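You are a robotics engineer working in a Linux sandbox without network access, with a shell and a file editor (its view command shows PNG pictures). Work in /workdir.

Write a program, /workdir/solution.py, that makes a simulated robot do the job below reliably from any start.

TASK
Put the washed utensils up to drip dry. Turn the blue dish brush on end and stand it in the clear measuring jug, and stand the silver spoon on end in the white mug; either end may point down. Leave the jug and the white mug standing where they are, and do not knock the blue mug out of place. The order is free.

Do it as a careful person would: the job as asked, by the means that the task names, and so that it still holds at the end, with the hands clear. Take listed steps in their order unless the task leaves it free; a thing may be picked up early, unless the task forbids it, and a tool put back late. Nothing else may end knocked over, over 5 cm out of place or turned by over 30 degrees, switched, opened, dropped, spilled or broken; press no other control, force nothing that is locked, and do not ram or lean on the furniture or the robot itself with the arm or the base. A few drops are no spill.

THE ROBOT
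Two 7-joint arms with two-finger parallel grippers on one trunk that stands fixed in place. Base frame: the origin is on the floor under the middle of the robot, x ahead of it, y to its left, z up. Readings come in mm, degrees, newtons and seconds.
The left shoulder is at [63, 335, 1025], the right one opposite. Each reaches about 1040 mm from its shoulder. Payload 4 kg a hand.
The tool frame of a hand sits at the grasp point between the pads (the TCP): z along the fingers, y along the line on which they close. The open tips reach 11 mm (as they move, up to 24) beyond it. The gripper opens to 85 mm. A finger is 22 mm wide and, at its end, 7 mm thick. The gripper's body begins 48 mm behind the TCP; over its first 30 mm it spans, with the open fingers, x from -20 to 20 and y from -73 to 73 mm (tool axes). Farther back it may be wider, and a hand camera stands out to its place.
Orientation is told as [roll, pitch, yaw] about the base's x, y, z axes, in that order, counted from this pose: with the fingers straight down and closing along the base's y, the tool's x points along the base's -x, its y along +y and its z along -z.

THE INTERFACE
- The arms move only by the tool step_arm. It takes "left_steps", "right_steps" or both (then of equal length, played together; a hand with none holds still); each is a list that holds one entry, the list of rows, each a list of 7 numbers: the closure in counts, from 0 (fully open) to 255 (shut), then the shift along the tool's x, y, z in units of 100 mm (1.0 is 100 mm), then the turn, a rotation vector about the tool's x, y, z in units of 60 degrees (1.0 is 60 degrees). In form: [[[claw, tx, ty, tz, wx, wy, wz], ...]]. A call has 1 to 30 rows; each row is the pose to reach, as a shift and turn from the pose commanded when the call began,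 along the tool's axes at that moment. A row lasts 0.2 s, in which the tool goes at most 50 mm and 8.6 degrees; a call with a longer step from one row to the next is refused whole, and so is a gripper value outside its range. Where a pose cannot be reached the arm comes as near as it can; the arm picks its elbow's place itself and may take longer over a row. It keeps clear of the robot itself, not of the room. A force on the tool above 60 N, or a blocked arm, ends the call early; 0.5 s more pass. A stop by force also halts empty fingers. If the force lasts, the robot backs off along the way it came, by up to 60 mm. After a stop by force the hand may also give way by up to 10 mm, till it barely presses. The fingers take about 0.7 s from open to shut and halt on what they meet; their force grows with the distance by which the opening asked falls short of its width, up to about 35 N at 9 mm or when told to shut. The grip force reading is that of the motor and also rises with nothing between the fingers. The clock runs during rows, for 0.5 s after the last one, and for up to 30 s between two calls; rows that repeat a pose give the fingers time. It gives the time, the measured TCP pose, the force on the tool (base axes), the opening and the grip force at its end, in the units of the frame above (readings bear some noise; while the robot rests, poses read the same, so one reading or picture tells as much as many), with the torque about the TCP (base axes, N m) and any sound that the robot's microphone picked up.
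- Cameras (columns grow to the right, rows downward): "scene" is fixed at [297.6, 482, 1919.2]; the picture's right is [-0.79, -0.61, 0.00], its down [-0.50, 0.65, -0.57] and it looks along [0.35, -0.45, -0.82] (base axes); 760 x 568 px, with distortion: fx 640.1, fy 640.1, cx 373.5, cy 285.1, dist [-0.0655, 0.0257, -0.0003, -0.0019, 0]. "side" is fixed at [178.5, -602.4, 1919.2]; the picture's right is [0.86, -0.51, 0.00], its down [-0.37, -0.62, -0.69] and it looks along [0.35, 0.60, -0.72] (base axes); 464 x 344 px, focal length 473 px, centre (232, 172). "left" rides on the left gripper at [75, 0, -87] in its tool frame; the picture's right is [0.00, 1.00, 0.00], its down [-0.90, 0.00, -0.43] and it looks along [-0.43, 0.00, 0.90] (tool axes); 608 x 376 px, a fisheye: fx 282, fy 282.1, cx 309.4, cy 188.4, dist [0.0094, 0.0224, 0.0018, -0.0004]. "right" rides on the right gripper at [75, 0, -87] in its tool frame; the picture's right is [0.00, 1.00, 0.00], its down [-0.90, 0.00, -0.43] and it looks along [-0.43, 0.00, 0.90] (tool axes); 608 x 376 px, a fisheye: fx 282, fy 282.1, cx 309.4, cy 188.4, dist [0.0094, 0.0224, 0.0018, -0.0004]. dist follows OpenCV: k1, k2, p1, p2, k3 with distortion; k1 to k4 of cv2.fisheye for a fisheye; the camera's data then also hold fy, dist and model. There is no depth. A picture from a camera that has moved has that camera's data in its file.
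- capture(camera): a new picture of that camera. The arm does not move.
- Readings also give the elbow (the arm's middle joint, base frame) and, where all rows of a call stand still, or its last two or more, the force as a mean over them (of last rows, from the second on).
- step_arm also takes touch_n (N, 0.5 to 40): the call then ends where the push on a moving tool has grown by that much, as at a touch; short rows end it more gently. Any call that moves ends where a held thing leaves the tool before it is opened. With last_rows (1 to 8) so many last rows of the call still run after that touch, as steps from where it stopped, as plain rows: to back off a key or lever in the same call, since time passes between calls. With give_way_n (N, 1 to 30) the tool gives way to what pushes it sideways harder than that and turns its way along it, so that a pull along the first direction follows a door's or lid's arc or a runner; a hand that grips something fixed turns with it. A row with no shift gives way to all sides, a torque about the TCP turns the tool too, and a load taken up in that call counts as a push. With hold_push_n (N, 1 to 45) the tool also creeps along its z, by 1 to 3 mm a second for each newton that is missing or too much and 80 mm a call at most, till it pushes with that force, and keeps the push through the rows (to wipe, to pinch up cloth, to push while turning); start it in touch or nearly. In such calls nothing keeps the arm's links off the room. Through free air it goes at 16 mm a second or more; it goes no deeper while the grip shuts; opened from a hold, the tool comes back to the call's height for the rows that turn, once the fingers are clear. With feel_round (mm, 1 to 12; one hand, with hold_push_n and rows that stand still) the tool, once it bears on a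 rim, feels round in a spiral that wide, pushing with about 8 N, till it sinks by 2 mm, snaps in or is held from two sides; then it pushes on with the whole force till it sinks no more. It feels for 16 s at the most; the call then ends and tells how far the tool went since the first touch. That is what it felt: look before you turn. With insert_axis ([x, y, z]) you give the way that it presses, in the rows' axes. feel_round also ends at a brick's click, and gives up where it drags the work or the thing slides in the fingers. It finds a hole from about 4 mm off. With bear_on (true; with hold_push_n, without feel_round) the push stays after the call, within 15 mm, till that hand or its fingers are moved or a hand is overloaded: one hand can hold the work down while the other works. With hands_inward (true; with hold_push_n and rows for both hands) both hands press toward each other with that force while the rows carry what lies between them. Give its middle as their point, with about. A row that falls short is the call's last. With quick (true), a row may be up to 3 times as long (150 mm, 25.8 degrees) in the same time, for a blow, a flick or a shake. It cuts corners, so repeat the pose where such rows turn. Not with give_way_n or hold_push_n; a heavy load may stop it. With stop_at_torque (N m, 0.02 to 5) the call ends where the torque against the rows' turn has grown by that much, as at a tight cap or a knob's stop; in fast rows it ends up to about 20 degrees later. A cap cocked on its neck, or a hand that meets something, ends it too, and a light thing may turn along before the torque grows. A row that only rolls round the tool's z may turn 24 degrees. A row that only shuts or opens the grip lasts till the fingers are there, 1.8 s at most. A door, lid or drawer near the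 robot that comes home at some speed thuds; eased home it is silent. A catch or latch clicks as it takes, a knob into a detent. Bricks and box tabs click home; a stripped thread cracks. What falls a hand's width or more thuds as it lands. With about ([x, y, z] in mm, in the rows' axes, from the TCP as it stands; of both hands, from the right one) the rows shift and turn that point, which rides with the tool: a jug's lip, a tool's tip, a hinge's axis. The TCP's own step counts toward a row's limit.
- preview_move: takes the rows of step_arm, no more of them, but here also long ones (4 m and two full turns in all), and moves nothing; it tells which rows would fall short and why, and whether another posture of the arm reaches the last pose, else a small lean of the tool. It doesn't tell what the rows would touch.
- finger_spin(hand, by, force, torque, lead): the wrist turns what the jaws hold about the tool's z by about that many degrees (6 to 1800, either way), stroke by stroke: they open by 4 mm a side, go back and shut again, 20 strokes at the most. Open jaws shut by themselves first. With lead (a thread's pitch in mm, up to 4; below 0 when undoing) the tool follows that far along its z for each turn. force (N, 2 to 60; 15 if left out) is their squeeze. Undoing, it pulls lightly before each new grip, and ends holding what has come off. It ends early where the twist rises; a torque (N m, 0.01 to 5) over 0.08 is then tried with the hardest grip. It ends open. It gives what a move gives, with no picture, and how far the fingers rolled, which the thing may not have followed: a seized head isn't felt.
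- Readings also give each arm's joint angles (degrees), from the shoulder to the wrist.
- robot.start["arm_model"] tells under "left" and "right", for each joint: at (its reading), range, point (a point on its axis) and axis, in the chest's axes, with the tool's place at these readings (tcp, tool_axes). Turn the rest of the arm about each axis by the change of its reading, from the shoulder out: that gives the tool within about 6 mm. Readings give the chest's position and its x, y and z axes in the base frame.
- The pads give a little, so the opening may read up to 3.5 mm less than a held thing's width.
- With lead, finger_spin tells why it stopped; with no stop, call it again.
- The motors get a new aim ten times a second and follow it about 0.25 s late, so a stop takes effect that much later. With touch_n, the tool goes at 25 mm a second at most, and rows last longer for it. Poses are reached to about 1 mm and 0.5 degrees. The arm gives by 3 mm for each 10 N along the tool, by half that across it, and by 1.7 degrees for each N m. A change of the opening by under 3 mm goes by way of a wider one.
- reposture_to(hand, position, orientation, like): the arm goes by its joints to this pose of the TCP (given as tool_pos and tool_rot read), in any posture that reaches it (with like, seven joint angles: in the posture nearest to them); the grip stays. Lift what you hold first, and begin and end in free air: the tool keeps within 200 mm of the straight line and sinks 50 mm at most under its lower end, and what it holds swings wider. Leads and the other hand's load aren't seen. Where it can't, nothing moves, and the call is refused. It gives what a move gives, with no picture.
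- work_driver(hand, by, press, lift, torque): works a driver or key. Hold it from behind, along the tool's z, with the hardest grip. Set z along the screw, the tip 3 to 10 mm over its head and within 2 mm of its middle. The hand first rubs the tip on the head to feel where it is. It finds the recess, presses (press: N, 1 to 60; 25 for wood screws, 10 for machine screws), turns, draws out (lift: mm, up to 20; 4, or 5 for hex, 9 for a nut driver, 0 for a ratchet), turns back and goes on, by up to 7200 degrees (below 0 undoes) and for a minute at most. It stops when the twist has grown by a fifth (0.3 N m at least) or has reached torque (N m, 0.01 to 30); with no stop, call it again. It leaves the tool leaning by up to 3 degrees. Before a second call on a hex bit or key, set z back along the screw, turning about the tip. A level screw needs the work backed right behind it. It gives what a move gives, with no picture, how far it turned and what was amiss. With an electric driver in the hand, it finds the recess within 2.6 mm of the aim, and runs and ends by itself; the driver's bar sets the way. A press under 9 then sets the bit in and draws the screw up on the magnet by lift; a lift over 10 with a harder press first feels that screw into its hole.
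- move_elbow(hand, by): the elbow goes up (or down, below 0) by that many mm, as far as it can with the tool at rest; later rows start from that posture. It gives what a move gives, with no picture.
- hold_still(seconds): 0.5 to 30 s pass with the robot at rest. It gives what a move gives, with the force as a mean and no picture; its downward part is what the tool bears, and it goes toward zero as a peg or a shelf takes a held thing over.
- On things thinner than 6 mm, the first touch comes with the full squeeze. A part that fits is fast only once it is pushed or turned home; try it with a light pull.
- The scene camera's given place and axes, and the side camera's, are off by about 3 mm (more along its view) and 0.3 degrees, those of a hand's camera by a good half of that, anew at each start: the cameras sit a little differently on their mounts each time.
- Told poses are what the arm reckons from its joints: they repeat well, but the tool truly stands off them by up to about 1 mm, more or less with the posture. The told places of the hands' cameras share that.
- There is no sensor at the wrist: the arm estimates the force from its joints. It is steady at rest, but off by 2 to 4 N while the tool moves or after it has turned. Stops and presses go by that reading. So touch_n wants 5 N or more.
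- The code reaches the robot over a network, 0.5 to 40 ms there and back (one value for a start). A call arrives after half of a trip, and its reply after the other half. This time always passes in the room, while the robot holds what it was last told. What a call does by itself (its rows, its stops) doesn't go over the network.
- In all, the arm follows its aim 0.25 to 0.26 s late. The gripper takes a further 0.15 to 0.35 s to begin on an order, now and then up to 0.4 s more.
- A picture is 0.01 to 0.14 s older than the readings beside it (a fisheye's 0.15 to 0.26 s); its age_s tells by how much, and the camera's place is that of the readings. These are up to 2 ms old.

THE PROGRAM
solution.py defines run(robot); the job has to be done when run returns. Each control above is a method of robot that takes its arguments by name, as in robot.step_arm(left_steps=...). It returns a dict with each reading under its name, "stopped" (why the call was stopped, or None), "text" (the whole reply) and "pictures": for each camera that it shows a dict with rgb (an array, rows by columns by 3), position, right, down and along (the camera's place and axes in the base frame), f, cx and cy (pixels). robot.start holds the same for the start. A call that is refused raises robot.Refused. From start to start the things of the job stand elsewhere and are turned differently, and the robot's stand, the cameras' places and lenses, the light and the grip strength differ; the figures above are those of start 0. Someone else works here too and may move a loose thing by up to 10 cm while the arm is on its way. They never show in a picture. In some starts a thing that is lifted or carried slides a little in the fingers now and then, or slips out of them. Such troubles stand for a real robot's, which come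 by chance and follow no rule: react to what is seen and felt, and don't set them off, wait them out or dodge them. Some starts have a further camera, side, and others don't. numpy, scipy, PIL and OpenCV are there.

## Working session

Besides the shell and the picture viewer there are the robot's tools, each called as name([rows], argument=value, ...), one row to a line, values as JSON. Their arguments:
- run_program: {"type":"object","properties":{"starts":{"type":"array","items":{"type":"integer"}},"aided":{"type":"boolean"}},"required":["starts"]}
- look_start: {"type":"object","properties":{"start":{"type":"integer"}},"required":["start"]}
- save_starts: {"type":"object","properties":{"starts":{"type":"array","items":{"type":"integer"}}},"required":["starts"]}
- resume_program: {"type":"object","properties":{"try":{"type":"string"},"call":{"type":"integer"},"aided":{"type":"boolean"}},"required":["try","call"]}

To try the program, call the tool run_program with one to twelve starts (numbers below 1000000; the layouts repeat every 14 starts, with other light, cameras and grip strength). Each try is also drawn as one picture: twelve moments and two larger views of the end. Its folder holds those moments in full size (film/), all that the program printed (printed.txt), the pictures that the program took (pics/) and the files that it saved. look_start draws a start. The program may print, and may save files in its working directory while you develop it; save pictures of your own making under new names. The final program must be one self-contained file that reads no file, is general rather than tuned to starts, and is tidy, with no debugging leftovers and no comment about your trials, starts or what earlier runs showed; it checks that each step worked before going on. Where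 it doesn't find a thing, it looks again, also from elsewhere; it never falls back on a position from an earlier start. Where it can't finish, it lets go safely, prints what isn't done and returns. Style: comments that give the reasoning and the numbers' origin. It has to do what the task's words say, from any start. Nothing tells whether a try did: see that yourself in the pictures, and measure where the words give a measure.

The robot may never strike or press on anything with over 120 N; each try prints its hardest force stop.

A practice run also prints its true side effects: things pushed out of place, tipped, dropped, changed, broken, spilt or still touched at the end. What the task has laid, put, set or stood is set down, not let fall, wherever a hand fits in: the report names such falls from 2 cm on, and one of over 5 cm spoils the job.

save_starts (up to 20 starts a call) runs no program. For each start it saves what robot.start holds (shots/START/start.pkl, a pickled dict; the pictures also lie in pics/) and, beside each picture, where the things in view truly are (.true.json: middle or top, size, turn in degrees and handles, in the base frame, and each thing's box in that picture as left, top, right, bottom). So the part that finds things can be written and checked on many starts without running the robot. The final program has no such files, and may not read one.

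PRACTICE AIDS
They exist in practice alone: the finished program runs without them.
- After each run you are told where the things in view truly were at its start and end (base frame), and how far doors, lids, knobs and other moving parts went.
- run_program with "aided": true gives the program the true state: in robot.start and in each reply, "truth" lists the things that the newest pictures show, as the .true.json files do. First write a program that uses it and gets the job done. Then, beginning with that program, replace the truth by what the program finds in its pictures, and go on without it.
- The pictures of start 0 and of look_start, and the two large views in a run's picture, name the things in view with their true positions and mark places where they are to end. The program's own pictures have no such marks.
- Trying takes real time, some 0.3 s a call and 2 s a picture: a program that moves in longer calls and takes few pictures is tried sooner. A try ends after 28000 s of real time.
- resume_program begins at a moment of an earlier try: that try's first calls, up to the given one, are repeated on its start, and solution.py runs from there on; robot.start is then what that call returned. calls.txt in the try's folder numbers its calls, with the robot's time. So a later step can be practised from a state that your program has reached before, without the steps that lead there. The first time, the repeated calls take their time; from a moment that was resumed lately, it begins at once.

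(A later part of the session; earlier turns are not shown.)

View /workdir/v/a.png

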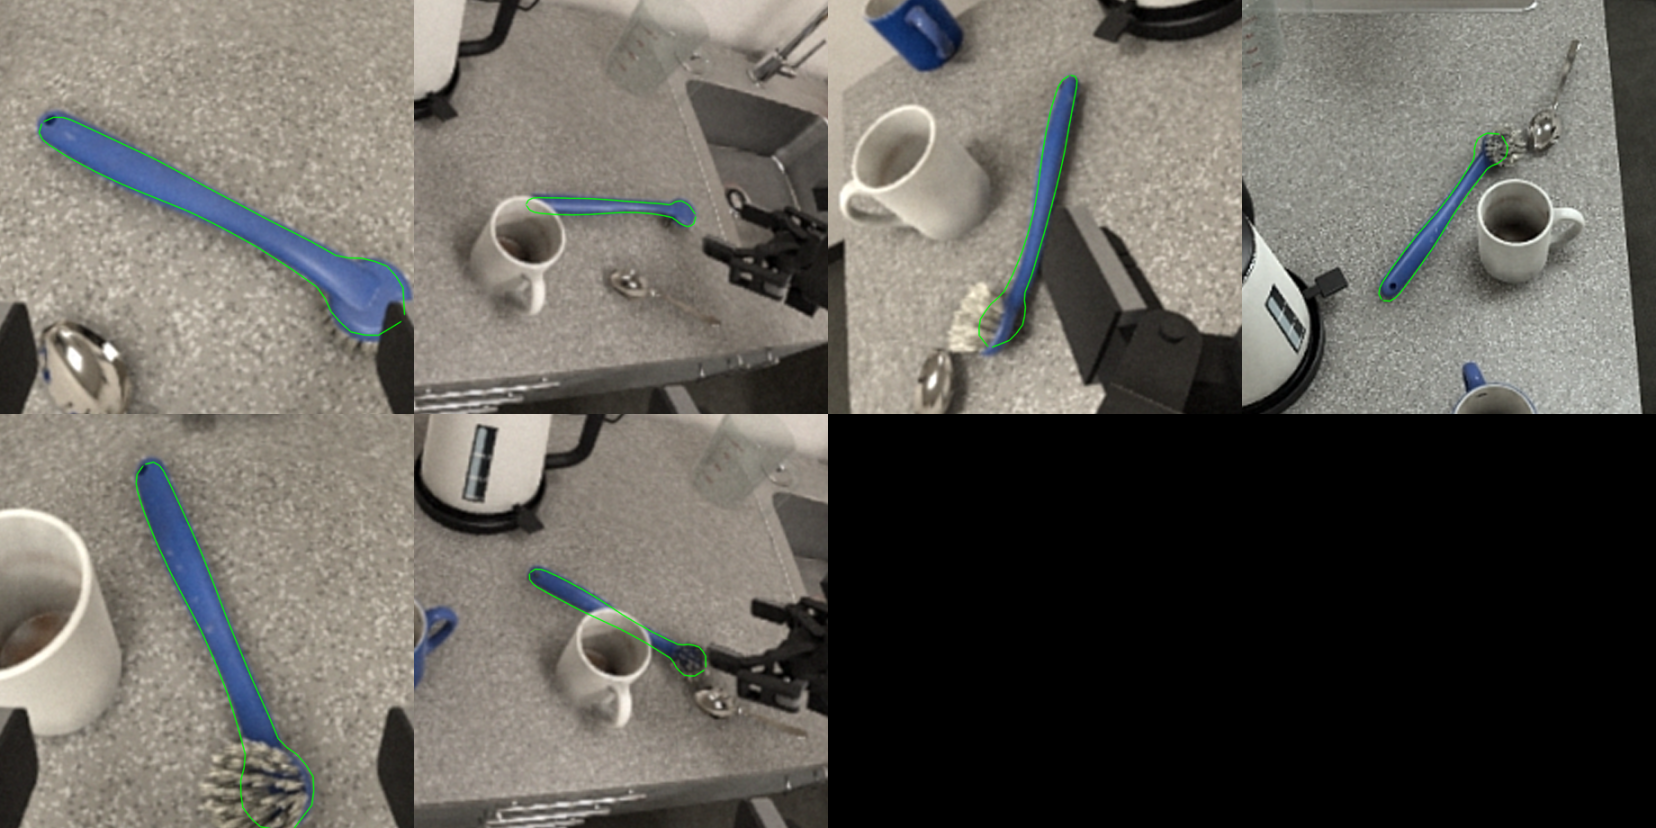

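```bash
cd /workdir; ls; wc -l src/*.py; cat mk.sh; cat src/00_head.py src/05_things.py
```

```text
base.py
dev_aided.py
dev_drop.py
dev_grip.py
dev_prof.py
dev_tail.py
dset.py
e1.py
e10.py
e11.py
e12.py
e13.py
e14.py
e15.py
e16.py
e17.py
e18.py
e19.py
e2.py
e3.py
e4.py
e5.py
e6.py
e7.py
e8.py
e9.py
lib.py
mk.sh
mont.py
par.sh
pics
rep.sh
runs
shots
solution.py
src
start0
sub.py
t1.py
t2.py
t3.py
t4.py
t5.py
v
   72 src/00_head.py
  121 src/05_things.py
  195 src/20_arm.py
  140 src/25_view.py
  221 src/26_find.py
   68 src/27_counter.py
  155 src/30_room.py
  205 src/40_plan.py
  359 src/90_job.py
 1536 total
cd /workdir; cat src/*.py > solution.py; [ "$1" = final ] || cat dev_tail.py >> solution.py; python3 -c "import ast;ast.parse(open('solution.py').read())"; wc -l solution.py
"""Stand the dish brush in the measuring jug and the spoon in the white mug.

Lengths are in mm and angles in radians, in the base frame, unless a name or comment says otherwise.
"""
from copy import copy
from dataclasses import dataclass
from functools import cached_property
from itertools import combinations, islice

import cv2
import numpy as np
from scipy import ndimage
from scipy.spatial import ConvexHull
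from scipy.spatial.transform import Rotation, Slerp

UP = np.array([0.0, 0.0, 1.0])


class Setback(Exception):
    """A step did not work out; the caller looks again and has another go."""


# ---------------------------------------------------------------- geometry

def norm(v):
    return np.linalg.norm(v, axis=-1)


def unit(v):
    v = np.asarray(v, float)
    return v / (norm(v)[..., None] + 1e-12)


def turn(rotvec):
    """Rotation matrices for rotation vectors of any leading shape."""
    rotvec = np.asarray(rotvec, float)
    return Rotation.from_rotvec(rotvec.reshape(-1, 3)).as_matrix().reshape(rotvec.shape + (3,))


def turn_vector(matrix):
    return Rotation.from_matrix(matrix.reshape(-1, 3, 3)).as_rotvec().reshape(matrix.shape[:-1])


def rotate(matrix, v):
    return (matrix @ np.asarray(v, float)[..., None])[..., 0]


def transposed(matrix):
    return np.swapaxes(matrix, -1, -2)


def heading(angle):
    """Level unit vectors at these angles from the base's x."""
    return np.stack([np.cos(angle), np.sin(angle), np.zeros_like(angle, float)], -1)


def bearing(v):
    return np.arctan2(v[..., 1], v[..., 0])


def grid(*axes):
    """All combinations, one to a row."""
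    return np.stack(np.meshgrid(*axes, indexing="ij"), -1).reshape(-1, len(axes))


def at_height(places, z):
    return np.concatenate([places[..., :2], np.full(places.shape[:-1] + (1,), z)], -1)


RING = heading(np.linspace(0, 2 * np.pi, 16, endpoint=False))


# ---------------------------------------------------------------- the things (shapes measured on close pictures)

@dataclass(frozen=True, eq=False)
class Vessel:
    name: str
    look: str               # "clear", "blue" or "white"
    foot_radius: float
    rim_radius: float
    height: float
    floor: float            # height of the inside bottom
    handle: np.ndarray      # rows of distance from the axis and height, along the handle's middle
    posts: tuple            # upright cylinders that cover it: distance toward the handle, radius, height
    least_score: float      # about two thirds of what a clear view of it scores


@dataclass(frozen=True, eq=False)
class Utensil:
    """Its own frame lies on the counter under its middle, x toward the head and z up.

    A lying pose is the x and y of its middle, its yaw, and its roll: after a fall it may lie any side up.
    """
    name: str
    look: str               # "blue" or "chrome"
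    vessel: Vessel
    spine: np.ndarray       # rows of x, z, half width and half thickness along it
    keel: tuple             # one more such row, for what the head stands on
    neck: float             # x where the head begins
    balance: float          # x of its centre of mass
    rolls: tuple            # degrees, roughly, at which it can also come to rest
    balls: np.ndarray       # rows of x, z and radius that cover it
    grips: tuple            # to stand it by: x of the grip, the end that goes down (1: head), a cost
    other_grips: tuple      # x of further grips, to lay it elsewhere by
    tilts: tuple            # degrees by which the fingers may point toward the lower end, the best first
    lean: float             # from the middle of the vessel's bottom to just short of its rim
    blind_cost: float       # of a grip from which the hand's camera doesn't see the lower end
    least_score: float      # about two thirds of what a clear view of it scores

    def point(self, x):
        """The middle of the handle at x."""
        return np.stack([x, 0 * x, np.interp(x, self.spine[:, 0], self.spine[:, 1])], -1)

    def tangent(self, x):
        return unit(self.point(x + 10) - self.point(x - 10))

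    def width(self, x):
        """What fingers feel that grip it here."""
        return 2 * np.interp(x + np.array([-8, 8]), self.spine[:, 0], self.spine[:, 2]).max()

    @cached_property
    def stations(self):
        """The spine's rows at even steps along the outline."""
        way = np.concatenate([[0], np.cumsum(norm(np.diff(self.spine[:, ::2], axis=0)))])
        return np.column_stack([np.interp(np.linspace(0, way[-1], 38), way, column) for column in self.spine.T])

    @cached_property
    def rests(self):
        """Rolls, and for each the pitch and the height of its middle where its centre of mass lies lowest."""
        x, z, half_width, half_thickness = np.vstack([self.stations, self.keel]).T
        rolls, slopes = np.linspace(0, 2 * np.pi, 72, endpoint=False), np.linspace(-0.25, 0.25, 101)
        cos, sin = np.cos(rolls)[:, None], np.sin(rolls)[:, None]
        underside = (z - self.middle) * cos - np.hypot(half_width * sin, half_thickness * cos)
        support = (underside[:, None] - slopes[:, None] * (x - self.balance)).min(-1)
        slope = slopes[support.argmax(1)]
        return rolls, np.arctan(slope), slope * self.balance - support.max(1)

    @property
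    def middle(self):
        return (self.spine[:, 1] + self.spine[:, 3]).max() / 2

    def lying_frames(self, poses, top):
        """Its origins and axes in lying poses."""
        rolls, pitches, heights = self.rests
        pitch, height = (np.interp(poses[..., 3], rolls, values, period=2 * np.pi) for values in (pitches, heights))
        axes = Rotation.from_euler("ZYX", np.stack([poses[..., 2], pitch, poses[..., 3]], -1)).as_matrix()
        return at_height(poses, top) + np.multiply.outer(height, UP) - self.middle * axes[..., 2], axes

    def centres(self, origins, axes):
        """Where its balls are, for frames of any leading shape."""
        return origins[..., None, :] + np.insert(self.balls[:, :2], 1, 0, axis=1) @ transposed(axes)


MUG_HANDLE = np.array([[44, 80], [56, 82], [67, 74], [72, 58], [68, 41], [56, 30], [44, 28]], float)
MUG_POSTS = ((0, 39, 95), (60, 19, 88))
WHITE_MUG = Vessel("white mug", "white", 38, 39, 95, 10, MUG_HANDLE, MUG_POSTS, 0.5)
BLUE_MUG = Vessel("blue mug", "blue", 38, 39, 95, 10, MUG_HANDLE, MUG_POSTS, 0.7)
JUG = Vessel("measuring jug", "clear", 48, 60, 145, 7,
             np.array([[66, 133], [80, 134], [92, 130], [96, 110], [96, 85], [95, 60], [94, 40]], float),
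             ((0, 60, 145), (83, 19, 142), (-56, 16, 145)), 0.33)
KETTLE = Vessel("kettle", "white", 88, 65, 215, 0,
                np.array([[75, 195], [105, 197], [128, 188], [135, 150], [133, 110], [125, 70], [95, 55]], float),
                ((0, 92, 220), (0, 25, 248), (115, 35, 212)), 0.45)
VESSELS = (JUG, WHITE_MUG, BLUE_MUG, KETTLE)

# The nearer the head it is taken, the deeper it lies in the pads and the better it is balanced; at -53 the
# fingers still end 20 mm over the jug's rim. Head up it would lean by over 40 degrees: that is the last resort.
BRUSH = Utensil(
    "dish brush", "blue", JUG,
    spine=np.array([[-125, 6, 1, 1], [-121, 6, 8, 4], [-113, 7, 11, 6], [-90, 9, 12, 7], [-65, 13, 12, 7.5],
                    [-42, 18, 11.5, 7], [-20, 23, 10, 7], [0, 27, 8.5, 6], [20, 30, 8, 6], [40, 32, 8, 6],
                    [60, 33, 9, 6], [78, 32, 10, 6], [86, 31, 16, 7], [99, 31, 20.5, 7], [112, 31, 16, 6],
                    [120, 31, 2, 3]], float),
    keel=(100, 3, 24, 3), neck=70, balance=15, rolls=(-140, -100, 100, 140, 180),
    balls=np.array([[-113, 7, 12], [-78, 11, 13], [-42, 18, 12], [-8, 25, 11], [26, 31, 10], [60, 33, 11],
                    [100, 19, 26]], float),
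    grips=((-53, 1, 0.0), (-70, 1, 3.0), (55, -1, 16.0)), other_grips=(15, -30),
    tilts=(12, 22, 2, 32, -8, -18), lean=np.radians(19), blind_cost=0.0, least_score=0.42)

# The handle lies flat at its end, so it is taken where it has risen to 9 mm; that is still
# 120 mm from the bowl's tip, and the mug is 85 mm deep.
SPOON = Utensil(
    "spoon", "chrome", WHITE_MUG,
    spine=np.array([[-94, 2, 1, 1], [-89, 2, 5.5, 1.3], [-65, 3, 5.7, 1.3], [-40, 6, 5.2, 1.3], [-20, 10, 4.5, 1.3],
                    [0, 14, 3.6, 1.5], [16, 16, 3, 1.5], [31, 17, 2.6, 1.5], [35, 15, 7.5, 2], [42, 14, 14, 3],
                    [52, 13.5, 18.5, 4], [63, 13.5, 19.8, 4], [75, 13.5, 17.5, 4], [86, 14, 12, 3], [93, 14, 5, 2],
                    [95, 14, 0.5, 1]], float),
    keel=(63, 6, 10, 6), neck=30, balance=25, rolls=(180,),
    balls=np.array([[-88, 2, 6], [-60, 4, 6], [-32, 8, 6], [-4, 13, 6], [25, 17, 6], [60, 12, 19], [84, 13, 10]], float),
    grips=((-26, 1, 0.0), (-38, 1, 2.5)), other_grips=(-5, -55),
    tilts=(12, 22, 2, 30), lean=np.radians(20), blind_cost=2.0, least_score=0.3)
```

```bash
cd /workdir; cat src/20_arm.py src/25_view.py
```

```text
# ---------------------------------------------------------------- arms

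TOOL_AT_ZERO = np.diag([-1.0, 1.0, -1.0])       # the tool's axes where roll, pitch and yaw read 0
FULL_OPENING = 85.0
TIP_REACH = 24.0                                # the most that the fingertips stand beyond the TCP
FINGER_HALF_WIDTH = 11.0
CAMERA_PLACE = np.array([75.0, 0.0, -87.0])     # the hand's camera, in the tool frame
CAMERA_AXES = np.array([[0, 1, 0], [-0.902, 0, -0.431], [-0.431, 0, 0.902]])

# Balls (x, y, z, radius in the tool frame) that cover the hand, measured on pictures of it.
HAND_BALLS = np.array([
    [0, 24, 8, 14], [0, -24, 8, 14],                                    # fingertips, half open
    [0, 34, -24, 20], [0, -34, -24, 20], [0, 48, -64, 25], [0, -48, -64, 25],      # their links
    [0, 0, -78, 35], [0, 0, -120, 44], [0, 0, -170, 44], [0, 0, -220, 44],         # body
    [0, 0, -265, 44], [0, 0, -309, 50],                                 # wrist
    [80, 0, -99, 27], [58, 24, -150, 28], [58, -24, -150, 28], [-40, 0, -102, 28],  # camera, boxes
], float)
TIP_BALLS, FINGER_BALLS = 2, 6
LINK_RADIUS = 52.0
LINK_STATIONS = np.linspace(0, 1, 6)[:, None]
BALL_RADII = np.concatenate([HAND_BALLS[:, 3], np.full(2 * len(LINK_STATIONS), LINK_RADIUS)])


class Arm:
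    """One arm: its kinematics (for whole batches of postures) and its moves."""

    def __init__(self, link, name):
        self.link, self.name = link, name
        start = link.robot.start
        model = start["arm_model"][name]
        chest, origin = np.array(start["chest axes"]).T, np.array(start["chest position"])
        self.zero = np.radians(model["at"])
        self.low, self.high = np.radians(model["range"]).T
        self.points = np.array(model["point"]) @ chest.T + origin
        self.axes = unit(model["axis"]) @ chest.T
        self.crosses = np.cross(np.eye(3), self.axes[:, None])
        self.tcp = chest @ model["tcp"] + origin
        self.tool = Rotation.from_matrix(chest @ np.array(model["tool_axes"]).T).as_matrix()
        self.shoulder = self.points[1]
        self.claw = 0

    def read(self, what):
        return np.array(self.link.latest[f"{self.name}_{what}"], float)

    @property
    def joints(self):
        return np.radians(self.read("joint angles"))

    @property
    def pose(self):
        rot = Rotation.from_euler("xyz", self.read("tool_rot"), degrees=True).as_matrix()
        return self.read("tool_pos"), rot @ TOOL_AT_ZERO

    @property
    def opening(self):
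        return float(self.read("gripper_width"))

    @property
    def holding(self):
        """The thinnest that can be between the fingers is the spoon's handle on edge, 2.6 mm."""
        return self.claw == 255 and self.opening > 1.2

    def forward(self, q):
        """The TCP, the tool's axes, and each joint's point and axis."""
        change = q - self.zero
        rot, shift, points, axes = np.eye(3), np.zeros(change.shape[:-1] + (3,)), [], []
        for i, cross in enumerate(self.crosses):
            points.append(rot @ self.points[i] + shift)
            angle = change[..., i, None, None]
            rot = rot @ (np.eye(3) + np.sin(angle) * cross + (1 - np.cos(angle)) * (cross @ cross))
            axes.append(rot @ self.axes[i])
            shift = points[-1] - rot @ self.points[i]
        return rot @ self.tcp + shift, rot @ self.tool, np.stack(points, -2), np.stack(axes, -2)

    def balls(self, q):
        """The centres that go with BALL_RADII."""
        place, rot, points, _ = self.forward(q)
        shoulder, elbow, wrist = (points[..., i, None, :] for i in (1, 3, 5))
        return np.concatenate([place[..., None, :] + HAND_BALLS[:, :3] @ transposed(rot),
                               wrist + (elbow - wrist) * LINK_STATIONS,
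                               elbow + (shoulder - elbow) * LINK_STATIONS], -2)

    def strain(self, q):
        """Near 0 with the joints mid-range; 1 for each joint at its end."""
        return (((2 * q - self.low - self.high) / (self.high - self.low)) ** 8).sum(-1)

    def step(self, q, place, rot, relax=0.0):
        """One least-squares step toward a pose, and the miss before it (a radian counts 300 mm).

        With relax, the arm's spare freedom raises the elbow and leaves the joints' ends.
        """
        now, now_rot, points, axes = self.forward(q)
        miss = np.concatenate([(place - now) / 300, turn_vector(rot @ transposed(now_rot))], -1)
        size = norm(miss)
        miss *= np.minimum(1, 0.4 / (size + 1e-9))[..., None]
        columns = np.concatenate([np.cross(axes, now[..., None, :] - points) / 300, axes], -1)
        wish = np.zeros_like(q)
        if relax:
            wish -= 1.5 * relax * ((2 * q - self.low - self.high) / (self.high - self.low)) ** 5
            lever = points[..., 3:4, :] - points[..., :3, :]
            wish[..., :3] += relax * np.cross(axes[..., :3, :], lever)[..., 2] / 420
        jacobian = transposed(columns)
        rest = miss - rotate(jacobian, wish)
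        change = wish + (columns @ np.linalg.solve(jacobian @ columns + 1e-3 * np.eye(6), rest[..., None]))[..., 0]
        return np.clip(q + change, self.low + 0.02, self.high - 0.02), 300 * size

    def solve(self, place, rot):
        """Elbow-up postures for a batch of poses, and by how much each misses."""
        q = np.tile(np.radians([0.0, 25, 0, 75, 0, 60, 0]), (len(place), 1))
        home = self.forward(q[0])[0]
        q[:, 0] = (bearing(place - self.shoulder) - bearing(home - self.shoulder)) * self.axes[0, 2]
        _, guess, _, axes = self.forward(q)
        roll = turn_vector(rot @ transposed(guess))
        q[:, 6] = np.clip((roll * axes[:, 6]).sum(-1), self.low[6] + 0.3, self.high[6] - 0.3)
        for k in range(45):
            q, miss = self.step(q, place, rot, relax=0.15 if k < 36 else 0.0)
        return q, miss

    def track(self, q, places, rots):
        """The postures along tool paths (steps first), and each path's worst miss.

        The controller follows rows by the least change of its joints, so doing the same here
        tells where the elbow and the wrist will be.
        """
        q = np.broadcast_to(q, places.shape[1:-1] + (7,))
        postures, worst = [], 0.0
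        for place, rot in zip(places, rots):
            for _ in range(3):
                q, miss = self.step(q, place, rot)
            postures.append(q)
            worst = np.maximum(worst, miss)
        return np.array(postures), worst

    def _rows(self, places, rots, **options):
        here, rot = self.pose
        shifts, turns = (places - here) @ rot / 100, np.degrees(turn_vector(rot.T @ rots)) / 60
        rows = [[self.claw, *shift.tolist(), *w.tolist()] for shift, w in zip(shifts, turns)]
        return self.link.call("step_arm", **{f"{self.name}_steps": [rows]}, **options)

    def follow(self, places, rots, pace=1.0, **options):
        """Go from here along a path; pace 1 is just under a row's limit. Tells why it stopped, if it did."""
        here, rot = self.pose
        places, rots = np.concatenate([[here], places]), np.concatenate([[rot], rots])
        angles = np.degrees(norm(turn_vector(transposed(rots[:-1]) @ rots[1:])))
        effort = np.maximum(norm(np.diff(places, axis=0)) / 44, angles / 7.5) + 1e-6
        done = np.concatenate([[0], np.cumsum(effort)])
        marks = np.linspace(0, done[-1], int(np.ceil(done[-1] / pace)) + 1)[1:]
        places = np.stack([np.interp(marks, done, column) for column in places.T], -1)
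        rots = Slerp(done, Rotation.from_matrix(rots))(marks).as_matrix()
        # Rows are turns from the call's first pose, so one call must stay under half a turn.
        for part in np.array_split(np.arange(len(marks)), int(np.ceil(len(marks) / min(30, 21 / pace)))):
            stopped = self._rows(places[part], rots[part], **options)["stopped"]
            if stopped:
                return stopped
            if norm(self.pose[0] - places[part[-1]]) > 12:
                return "the arm fell short"
        return None

    def shift(self, by, pace=0.5, **options):
        here, rot = self.pose
        return self.follow([here + by], [rot], pace, **options)

    def feel_down(self, depth):
        """Go down by depth at most; tells whether the tool came to bear on something.

        The estimated force drifts by as much as a touch, so only a second stop at the same height counts.
        """
        goal, last = self.pose[0][2] - depth, np.inf
        while self.pose[0][2] > goal + 1 and self.shift((goal - self.pose[0][2]) * UP, 0.08, touch_n=5):
            if last - self.pose[0][2] < 2.5:
                return True
            last = self.pose[0][2]
        return False

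    def set_opening(self, width):
        self.claw = int(round(255 * (1 - width / FULL_OPENING)))
        self.link.call("step_arm", **{f"{self.name}_steps": [[[self.claw, 0, 0, 0, 0, 0, 0]] * 2]})


class Link:
    """The robot, its arms and its newest readings."""

    def __init__(self, robot):
        self.robot, self.latest = robot, robot.start
        self.arms = [Arm(self, "left"), Arm(self, "right")]
        self.fixed_cameras = [name for name in ("scene", "side") if name in robot.start["pictures"]]

    def call(self, control, **arguments):
        self.latest = getattr(self.robot, control)(**arguments)
        return self.latest

    def other(self, arm):
        return self.arms[1 - self.arms.index(arm)]


# ---------------------------------------------------------------- pictures

def blur(image, sigma):
    return cv2.GaussianBlur(image, (0, 0), sigma)


def look_up(image, pixels):
    """An image's values at pixels; 0 off the picture."""
    count = pixels.size // 2
    table = np.resize(pixels, (count // 1024 + 1, 1024, 2))     # OpenCV takes at most 32766 rows or columns
    values = cv2.remap(image, table, None, cv2.INTER_LINEAR).reshape((-1,) + image.shape[2:])
    return values[:count].reshape(pixels.shape[:-1] + image.shape[2:])


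class View:
    """A picture, its lens, and the part of it that the robot doesn't hide."""

    def __init__(self, link, camera, picture):
        self.camera = camera
        self.eye = np.array(picture["position"], float)
        self.axes = np.array([picture["right"], picture["down"], picture["along"]], float)
        self.focal = np.array([picture["f"], picture.get("fy", picture["f"])])
        self.centre = np.array([picture["cx"], picture["cy"]])
        self.fisheye = picture.get("model") == "fisheye"
        self.dist = np.array(picture.get("dist", np.zeros(5)), float)
        # Logarithms turn light and colour cast into offsets, which differences cancel; 8 tames the grain in black.
        self.log = np.log(np.asarray(picture["rgb"], np.float32) + 8)
        self.grey = self.log.mean(-1)
        self.soft = blur(self.grey, 2.5)
        self.clear = np.ones(self.grey.shape, np.float32)
        if self.fisheye:
            rows, columns = np.indices(self.grey.shape)
            self.clear[np.hypot(columns - self.centre[0], rows - self.centre[1]) > 1.1 * self.focal[0]] = 0
        for arm in link.arms:
            self._hide(arm)

    def _hide(self, arm):
        place, rot = arm.pose
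        reach = np.interp(arm.opening, [18, 52, FULL_OPENING], [TIP_REACH, 20.5, 11.5])
        pad = arm.opening / 2
        for side in (1, -1):
            for box in ((-12, 12), (pad, pad + 10), (-28, reach + 1)), ((-21, 21), (pad + 1, 75), (-78, reach - 38)):
                self._cover(place + np.array(np.meshgrid(*box)).reshape(3, -1).T * [1, side, 1] @ rot.T)
        if arm.name == self.camera:
            self._cover(place + np.array(np.meshgrid((0, 38), (-45, 45), (-78, -69))).reshape(3, -1).T @ rot.T)
            return
        for centre, radius in zip(arm.balls(arm.joints)[FINGER_BALLS:], BALL_RADII[FINGER_BALLS:]):
            self._cover(centre + (radius + 6) * unit(np.cross(RING @ self.axes, centre - self.eye)))

    def without(self, solids):
        """This view with blue things hidden, and these convex sets of points."""
        view = copy(self)
        view.blue, view.edges, view.glint = self.blue, self.edges, self.glint
        view.clear = self.clear * (blur(self.blue, 3) < 0.05)
        for points in solids:
            view._cover(points)
        return view

    def _cover(self, points):
        pixels = self.project(points)
        pixels = pixels[pixels[:, 0] > -1000]
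        if len(pixels) > 2:
            cv2.fillConvexPoly(self.clear, cv2.convexHull(pixels.round().astype(np.int32)), 0)

    @cached_property
    def colour(self):
        """The picture with its cast taken out; most of a kitchen is grey."""
        colour = self.log - self.grey[..., None]
        return colour - np.median(colour[(self.clear > 0) & (self.grey >= np.median(self.grey))], 0)

    @cached_property
    def blue(self):
        """0 to 1; blue plastic and glaze reflect at least 1.5 times as much blue as red."""
        return np.clip((blur(self.colour[..., 2] - self.colour[..., 0], 0.7) - 0.12) / 0.3, 0, 1) * self.clear

    @cached_property
    def tint(self):
        """About 1 through the jug, whose plastic lets 2 % more green pass than red and blue.

        The weights cancel a change from warm to cool light. Black is too grainy to tell, and blue would count too.
        """
        tint = blur(self.colour @ np.float32([-0.7, 1, -0.3]), 1.2) / 0.022
        telling = (blur(self.grey, 1.2) > np.log(60)) & (blur(self.blue, 2) < 0.04)
        return np.clip(tint, -0.4, 1.3) * telling * self.clear

    @cached_property
    def edges(self):
        """How well the picture runs along one direction at each pixel, as a vector at twice its angle.

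        It is blind to which side is the brighter, as chrome needs, and speckle runs every way and averages out.
        """
        down, right = np.gradient(blur(self.grey, 0.6))
        tensor = blur(np.stack([down * down - right * right, -2 * down * right, down * down + right * right], -1), 1.3)
        grain = np.median(tensor[..., 2][self.clear > 0])
        return tensor[..., :2] / (tensor[..., 2:] + grain) * self.clear[..., None]

    @cached_property
    def unlined(self):
        """1 where no edge runs."""
        return self.clear * (norm(blur(self.edges, 2.5)) < 0.4)

    @cached_property
    def glint(self):
        """Contrast of a few pixels' size that runs in more than one direction, as in a spoon's bowl."""
        down, right = np.gradient(blur(self.grey, 1.2))
        a, b, c = (blur(product, 2.5) for product in (down * down, down * right, right * right))
        least = (a + c) / 2 - np.hypot((a - c) / 2, b)
        return least / (least + 4 * np.median(least[self.clear > 0])) * self.clear

    def along(self, lines):
        """For each piece of polylines: how well the picture runs along it, from -1 to 1."""
        pixels = self.project(lines)
        right, down = np.moveaxis(np.diff(pixels, axis=-2), -1, 0)
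        edges = look_up(self.edges, (pixels[..., 1:, :] + pixels[..., :-1, :]) / 2)
        return (edges[..., 0] * (right * right - down * down) + edges[..., 1] * 2 * right * down) / (right * right + down * down + 1)

    def project(self, points):
        """The pixels of points; far off the picture for those beyond the lens model's range."""
        x, y, z = np.moveaxis(((points - self.eye) @ self.axes.T).astype(np.float32), -1, 0)
        k = self.dist.tolist()
        if self.fisheye:
            radius = np.hypot(x, y) + 1e-6
            angle = np.arctan2(radius, z)
            square = angle * angle
            gain = angle * (1 + square * (k[0] + square * (k[1] + square * (k[2] + square * k[3])))) / radius
            x, y, outside = x * gain, y * gain, angle > 1.6
        else:
            x, y = x / np.maximum(z, 1), y / np.maximum(z, 1)
            square = x * x + y * y
            gain = 1 + square * (k[0] + square * (k[1] + square * k[4]))
            x, y, outside = (x * gain + 2 * k[2] * x * y + k[3] * (square + 2 * x * x),
                             y * gain + k[2] * (square + 2 * y * y) + 2 * k[3] * x * y, square > 1.5)
        pixels = (np.stack([x, y], -1) * self.focal + self.centre).astype(np.float32)
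        pixels[outside] = -2000
        return pixels

    def sample(self, image, points):
        return look_up(image, self.project(points))
```

```bash
cd /workdir; cat src/26_find.py src/27_counter.py
```

```text
# ---------------------------------------------------------------- fitting the things' shapes to pictures

def best_fit(score, seeds, spread, keep=12):
    """Climb from the best seeds by ever finer random steps; gives the best pose and its score."""
    rng = np.random.default_rng(0)
    values = np.concatenate([score(part) for part in np.array_split(seeds, len(seeds) // 2000 + 1)])
    best = seeds[np.argsort(-values)[:keep]]
    for step in 0.7 ** np.arange(3 + 2 * len(spread)):
        trials = best[:, None] + rng.normal(size=(len(best), 32, len(spread))) * step * np.asarray(spread)
        trials[:, 0] = best
        values = score(trials.reshape(-1, len(spread))).reshape(len(best), -1)
        best, values = trials[np.arange(len(best)), values.argmax(1)], values.max(1)
    return best[values.argmax()], values.max()


def pooled(evidence):
    """One score from each view's (score, share seen). Hidden parts tell nothing, and little seen proves little."""
    scores, seen = np.sum(evidence, 0)
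    return scores / (np.maximum(seen, min(0.35 * len(evidence), 1.2)) + 0.15)


def by_part(fit, seen, head):
    """Means over both sides of the handle, and of the head."""
    weights = np.stack([part / part.sum() for part in (~head, head)], -1)
    return (fit * seen).mean(1) @ weights, seen.mean(1) @ weights


def utensil_evidence(utensil, view, origins, axes, lying):
    x, z, half_width, half_thickness = utensil.stations.T
    spine = np.column_stack([x, 0 * x, z])
    # In the utensil's frame: the outline that its oval section shows to the eye, and a margin of two pixels or so.
    rays = rotate(transposed(axes), view.eye - origins)[:, None] - spine
    across = unit(np.cross([1.0, 0, 0], rays))
    section = np.column_stack([0 * x, half_width, half_thickness])
    flank = section * unit(section * across)
    margin = 1 + 1.5 * norm(rays)[..., None] / view.focal[0]

    def sides(offsets, middle=spine):
        return origins[:, None, None] + np.stack([middle + offsets, middle - offsets], 1) @ transposed(axes)[:, None]

    if utensil.look == "blue":
        ends = np.outer(np.sign(x) * (np.abs(x) > 0.92 * x[-1]), [1, 0, 0])
        inside, outside = sides(0.75 * flank), sides(flank + margin * across, spine + margin * ends)
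        seen = view.sample(view.clear, inside) * view.sample(view.clear, outside)
        fit = view.sample(view.blue, inside) - view.sample(view.blue, outside)
        # From below, the bristles hide the head, and their coarse grain stands in for the blue.
        hidden = np.clip(-2 * unit(rays)[:, None, :, 2], 0, 1) * (x > utensil.neck)
        if hidden.any():
            tuft = sides(0.7 * flank, spine * [0.7, 0, 0.35] + [0.3 * utensil.keel[0], 0, 0])
            fit += hidden * (1.5 * view.sample(view.glint, tuft) - view.sample(view.blue, tuft) - 0.45 - fit)
        return by_part(fit, seen, x > utensil.neck)
    # Chrome mirrors the room, so only its outline tells, and the glints in its bowl.
    bowl = x[:-1] > utensil.neck
    outline, inside = sides(flank), sides(0.5 * flank)
    fit = view.along(outline) + bowl * (view.sample(view.glint, inside)[..., 1:] - 0.35) * (1.0 if lying else 0.3)
    if lying:
        # An edge of the sink or the counter runs on through the bowl, and is brighter on one side.
        beside = view.sample(view.soft, sides(flank + 3 * (margin + 1) * across))[..., 1:]
        fit -= 0.6 * bowl * view.along(sides(0 * flank)[:, :1]) + 0.9 * np.minimum(np.abs(np.diff(beside, axis=1)), 0.5)
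    seen = view.sample(view.clear, outline)
    return by_part(fit, np.minimum(seen[..., 1:], seen[..., :-1]), bowl)


def utensil_score(utensil, views, origins, axes, lying=False):
    """The weaker of handle and head counts most, since much in a kitchen looks like one of them."""
    parts = pooled([utensil_evidence(utensil, view, origins, axes, lying) for view in views])
    return (parts.min(-1) + parts.mean(-1)) / 2


def find_lying(utensil, views, top, counter, expected=None):
    """The pose of a utensil that lies anywhere on the counter, and its score."""
    rng = np.random.default_rng(0)
    x, z = utensil.spine[utensil.spine[:, 2].argmax(), :2]
    heads = at_height(counter.places(6, -50), top + z)
    hints = pooled([(view.sample((view.blue if utensil.look == "blue" else view.glint) * view.clear, heads),
                     view.sample(view.clear, heads)) for view in views])
    likely = heads[np.argsort(-hints + 0.2 * (counter.inland(heads) < 0))[:400], :2]
    index, yaw = grid(np.arange(len(likely)), np.radians(np.arange(0, 360, 5))).T
    seeds = np.column_stack([likely[index.astype(int)] - x * heading(yaw)[:, :2], yaw, 0 * yaw])
    if expected is not None:
        seeds = np.concatenate([seeds, expected + rng.normal(size=(3000, 4)) * [6, 6, 0.05, 0]])

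    def favour(poses):
        """A close contest goes to where it was seen before, and to right side up."""
        near = 0.0 if expected is None else np.exp(-(lying_apart(poses, expected) / 25) ** 2)
        return 0.08 * near + 0.08 * (poses[..., 3] == 0)

    def score(poses):
        frames = utensil.lying_frames(poses, top)
        overhang = (counter.inland(utensil.centres(*frames)) < -10).mean(1)
        return utensil_score(utensil, views, *frames, lying=True) - 0.1 * overhang + favour(poses)

    first = best_fit(score, seeds, (3, 3, 0.03, 0), keep=24)
    # Rolled over, it still draws that fit onto its handle, though perhaps end for end.
    seeds = first[0] + rng.normal(size=(6000, 4)) * [10, 10, 0.08, 0]
    seeds[::2, 2] += np.pi
    seeds[:, 3] = np.radians(rng.choice(utensil.rolls, len(seeds)))
    pose, value = max(first, best_fit(score, seeds, (3, 3, 0.03, 0.1 * (len(utensil.rolls) > 1))), key=lambda fit: fit[1])
    return pose, value - favour(pose)


def lying_apart(poses, other):
    """How far lying poses differ, a turn counted at 100 mm from the middle."""
    return np.hypot(norm(poses[..., :2] - other[:2]), 100 * norm(heading(poses[..., 2]) - heading(other[2])))


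# How far a utensil may go in the fingers: along and across its handle and up the pads; its roll, pitch and yaw.
HOLD_PLAY = np.array([14, 2.5, 6, 0.3, 0.17, 0.03])


def find_held(utensil, views, origin, axes, grip, closing):
    """The origin and axes of a held utensil, near those that it should have, and its score.

    closing is the line on which the fingers close.
    """
    pivot, along = origin + axes @ utensil.point(grip), axes @ utensil.tangent(grip)
    across = unit(closing - along * (closing @ along))
    jaws = np.column_stack([along, across, np.cross(along, across)])

    def frames(changes):
        turned = jaws @ Rotation.from_euler("xyz", changes[..., 3:]).as_matrix() @ jaws.T
        return pivot + changes[..., :3] @ jaws.T + turned @ (origin - pivot), turned @ axes

    def score(changes):
        # A squeezed handle may also flip onto another of its sides.
        surprise = np.minimum((changes / HOLD_PLAY) ** 2, [np.inf, np.inf, np.inf, 6, np.inf, np.inf])
        return utensil_score(utensil, views, *frames(changes)) - 0.012 * surprise.sum(-1)

    seeds = np.random.default_rng(0).normal(size=(6000, 6)) * HOLD_PLAY * [1, 0.5, 0.6, 0.5, 1, 0.5]
    seeds[::2, 3] = np.linspace(-np.pi, np.pi, 3000)
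    change, value = best_fit(score, seeds, HOLD_PLAY * [0.3, 0.6, 0.4, 0.5, 0.25, 0.6], keep=20)
    return *frames(change), value


def find_standing(utensil, views, top, axis, end):
    """The origin and axes of a utensil that stands in its vessel with that end down, and its score."""
    vessel = utensil.vessel
    x, z, radius = utensil.balls[-1 if end > 0 else 0]
    reach = np.array([vessel.foot_radius - 0.6 * radius, vessel.rim_radius])

    def frames(poses):
        """poses: x and y of the lower end and of where it passes the rim, in shares of reach; its roll, times 0.3."""
        foot = at_height(axis[:2] + poses[..., :2] * reach[0], top + vessel.floor + radius)
        ahead = end * unit(foot - at_height(axis[:2] + poses[..., 2:4] * reach[1], top + vessel.height))
        left = unit(np.cross(heading(poses[..., 4] / 0.3), ahead))
        axes = np.stack([ahead, left, np.cross(ahead, left)], -1)
        return foot - axes @ [x, 0, z], axes

    def score(poses):
        # The mug hides the spoon's bowl, so only the handle counts.
        parts = pooled([utensil_evidence(utensil, view, *frames(poses), False) for view in views])
        return parts[:, 0] - np.maximum(0, norm(poses[:, :4].reshape(-1, 2, 2)) - [1, 1.15]).sum(1)

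    angle, foot, rim, roll = grid(np.radians(np.arange(0, 360, 5)), (-0.9, -0.4, 0.1), (0.7, 0.85, 1.0),
                                  np.radians(np.arange(0, 360, 60))).T
    way = heading(angle)[:, :2]
    pose, value = best_fit(score, np.column_stack([way * foot[:, None], way * rim[:, None], 0.3 * (angle + roll)]), [0.08] * 5)
    return *frames(pose), value


def vessel_solids(vessel, top, place):
    """Convex sets of points that cover a vessel at this x, y and handle direction."""
    foot = at_height(place, top)
    handle = foot + heading(place[2]) * vessel.handle[:, :1] + vessel.handle[:, 1:] * UP
    return [foot + np.concatenate([RING * (vessel.foot_radius + 5), RING * (vessel.rim_radius + 6) + (vessel.height + 3) * UP]),
            (handle[:, None] + 14 * RING).reshape(-1, 3)]


def vessel_evidence(vessel, view, feet):
    """feet are the middles of the vessel's underside."""
    rise = view.eye[2] - feet[:, 2:]
    away = bearing(feet - view.eye)[:, None]
    # Seen from the eye the rim covers a larger circle on the counter; the outline's sides touch it and the foot.
    growth = rise / np.maximum(rise - vessel.height, 1)
    apart = norm((feet - view.eye)[:, :2])[:, None] * (growth - 1)
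    side = np.arccos(np.clip((vessel.foot_radius - vessel.rim_radius * growth) / (apart + 1), -1, 1))
    wall_shows = np.clip(4 * np.sin(side[:, 0]) - 1, 0, 1)

    def points(level, angle, margin=0.0):
        radius = vessel.foot_radius + level * (vessel.rim_radius - vessel.foot_radius) + margin
        return feet[:, None] + heading(away + angle) * np.asarray(radius)[..., None] + np.asarray(level)[..., None] * vessel.height * UP

    def outline(margin, far):
        """From one end of the rim's far part down the side, round the foot and up again; then that far part."""
        down, near = np.linspace(1, 0, 4), np.linspace(1, -1, 7)[1:-1]
        return np.concatenate([points(down, side, margin), points(0.0, np.pi - (np.pi - side) * near, margin),
                               points(down[::-1], -side, margin), points(1.0, side * np.linspace(-1, 1, far + 2)[1:-1], margin)], 1)

    if vessel.look == "clear":
        inside, outside = (np.concatenate([outline(margin, 10), outline(3 * margin, 10)], 1) for margin in (-4, 4))
        seen = view.sample(view.clear, inside) * view.sample(view.clear, outside)
        return ((view.sample(view.tint, inside) - view.sample(view.tint, outside)) * seen).mean(1), seen.mean(1)
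    rim, body = points(1.0, np.linspace(0, 2 * np.pi, 21), -1.5), outline(0.0, 0)
    wall = points(np.repeat([0.3, 0.7], 3), np.pi + np.tile([-0.7, 0, 0.7], 2))
    blue = view.sample(view.blue, wall).mean(1) * (0.5 if vessel.look == "blue" else -1)
    return (0.6 * view.along(rim).mean(1) + wall_shows * (0.4 * view.along(body).mean(1) + blue),
            0.6 * view.sample(view.clear, rim).mean(1) + 0.4 * wall_shows * view.sample(view.clear, body).mean(1))


def find_vessel(vessel, views, top, places):
    """The x and y of a vessel's axis, sought from these places, and its score."""
    return best_fit(lambda at: pooled([vessel_evidence(vessel, view, at_height(at, top)) for view in views]), places, (3, 3))


def find_handle(vessel, views, top, axis):
    """The direction in which a vessel's handle points, and its lead over any other direction."""
    angles = np.radians(np.arange(0, 360, 3))
    line = at_height(axis, top) + heading(angles)[:, None] * vessel.handle[:, :1] + vessel.handle[:, 1:] * UP
    evidence = []
    for view in views:
        across = unit(np.cross(np.gradient(line, axis=1), line - view.eye))
        if vessel.look == "clear":
            fit = view.sample(view.tint, line) - (view.sample(view.tint, line + 14 * across) + view.sample(view.tint, line - 14 * across)) / 2
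        else:
            fit = (view.along(line + 5 * across) + view.along(line - 5 * across)) / 2
        evidence.append((fit.mean(1), view.sample(view.clear, line).mean(1)))
    scores = pooled(evidence)
    best = scores.argmax()
    return angles[best], scores[best] - scores[np.cos(angles - angles[best]) < 0.9].max()


# ---------------------------------------------------------------- the counter

CELL = 2.0              # the size of the counter's speckles


def speckle(view, plane):
    """The fine grain that a view shows on a level grid, scaled to the same strength everywhere."""
    grey = view.sample(view.grey, plane)
    grain = blur(grey, 0.9) - blur(grey, 3)
    return grain / np.sqrt(blur(grain * grain, 4) + 1e-5) * (view.sample(view.unlined, plane) > 0.99)


def level_grid(middle, half_size, z):
    steps = np.arange(-half_size, half_size, CELL)
    return at_height(grid(steps, steps) + middle[:2], z).reshape(len(steps), len(steps), 3)


def measure_top(views, middle):
    """The height at which the views' speckles agree best, within 70 mm of middle's."""
    heights, agreement = middle[2] + np.arange(-70, 71, 2.0), []
    for z in heights:
        grains = np.array([speckle(view, level_grid(middle, 200, z)) for view in views])
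        agreement.append((grains.sum(0) ** 2 - (grains ** 2).sum(0)).mean())
    return heights[np.argmax(ndimage.gaussian_filter1d(agreement, 1.0))]


def depth_in(mask):
    return cv2.distanceTransform(np.pad(mask, 1).astype(np.uint8), cv2.DIST_L2, 5)[1:-1, 1:-1] * CELL


def rounded(mask, radius):
    """The part of a mask that discs of this radius can cover."""
    return cv2.distanceTransform((depth_in(mask) < radius).astype(np.uint8), cv2.DIST_L2, 5) <= radius / CELL


class Counter:
    """A map of the worktop without its sink: it is where the views show the same speckles."""

    def __init__(self, views, middle):
        self.plane = level_grid(middle, 620, middle[2])
        # The cameras disagree by up to 4 mm, so shifts of two cells are allowed.
        match = np.zeros(self.plane.shape[:2], np.float32)
        for (eye, a), (other_eye, b) in combinations([(view.eye, speckle(view, self.plane)) for view in views], 2):
            for shift in grid(range(-2, 3), range(-2, 3)) if norm(eye - other_eye) > 120 else ():
                match = np.maximum(match, cv2.blur(a * np.roll(b, shift, (0, 1)), (17, 17)))
        parts, _ = ndimage.label(rounded(match > 0.5, 12))
        sizes = np.bincount(parts.ravel()) * CELL ** 2
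        bare = (parts > 0) & (sizes[parts] > 3000)
        if not bare.any():
            raise Setback("the counter was not found")
        hull = np.zeros(bare.shape, np.uint8)
        cv2.fillConvexPoly(hull, cv2.convexHull(np.argwhere(bare)[:, ::-1].astype(np.int32)), 1)
        # Gaps as small as the utensils and mugs are counter; the sink is not.
        gaps = (hull > 0) & ~bare
        counter = (hull > 0) & ~ndimage.binary_propagation(depth_in(gaps) > 85, mask=rounded(gaps, 65))
        self.depth = depth_in(counter) - cv2.distanceTransform((~counter).astype(np.uint8), cv2.DIST_L2, 5) * CELL
        self.bare = bare

    def inland(self, points):
        """How far points lie inside the counter's edge; below 0 outside."""
        index = np.clip(((points[..., :2] - self.plane[0, 0, :2]) / CELL).astype(int), 0, len(self.plane) - 1)
        return self.depth[index[..., 0], index[..., 1]]

    def places(self, pitch, inland):
        step = round(pitch / CELL)
        return self.plane[::step, ::step, :2][self.depth[::step, ::step] > inland]
```

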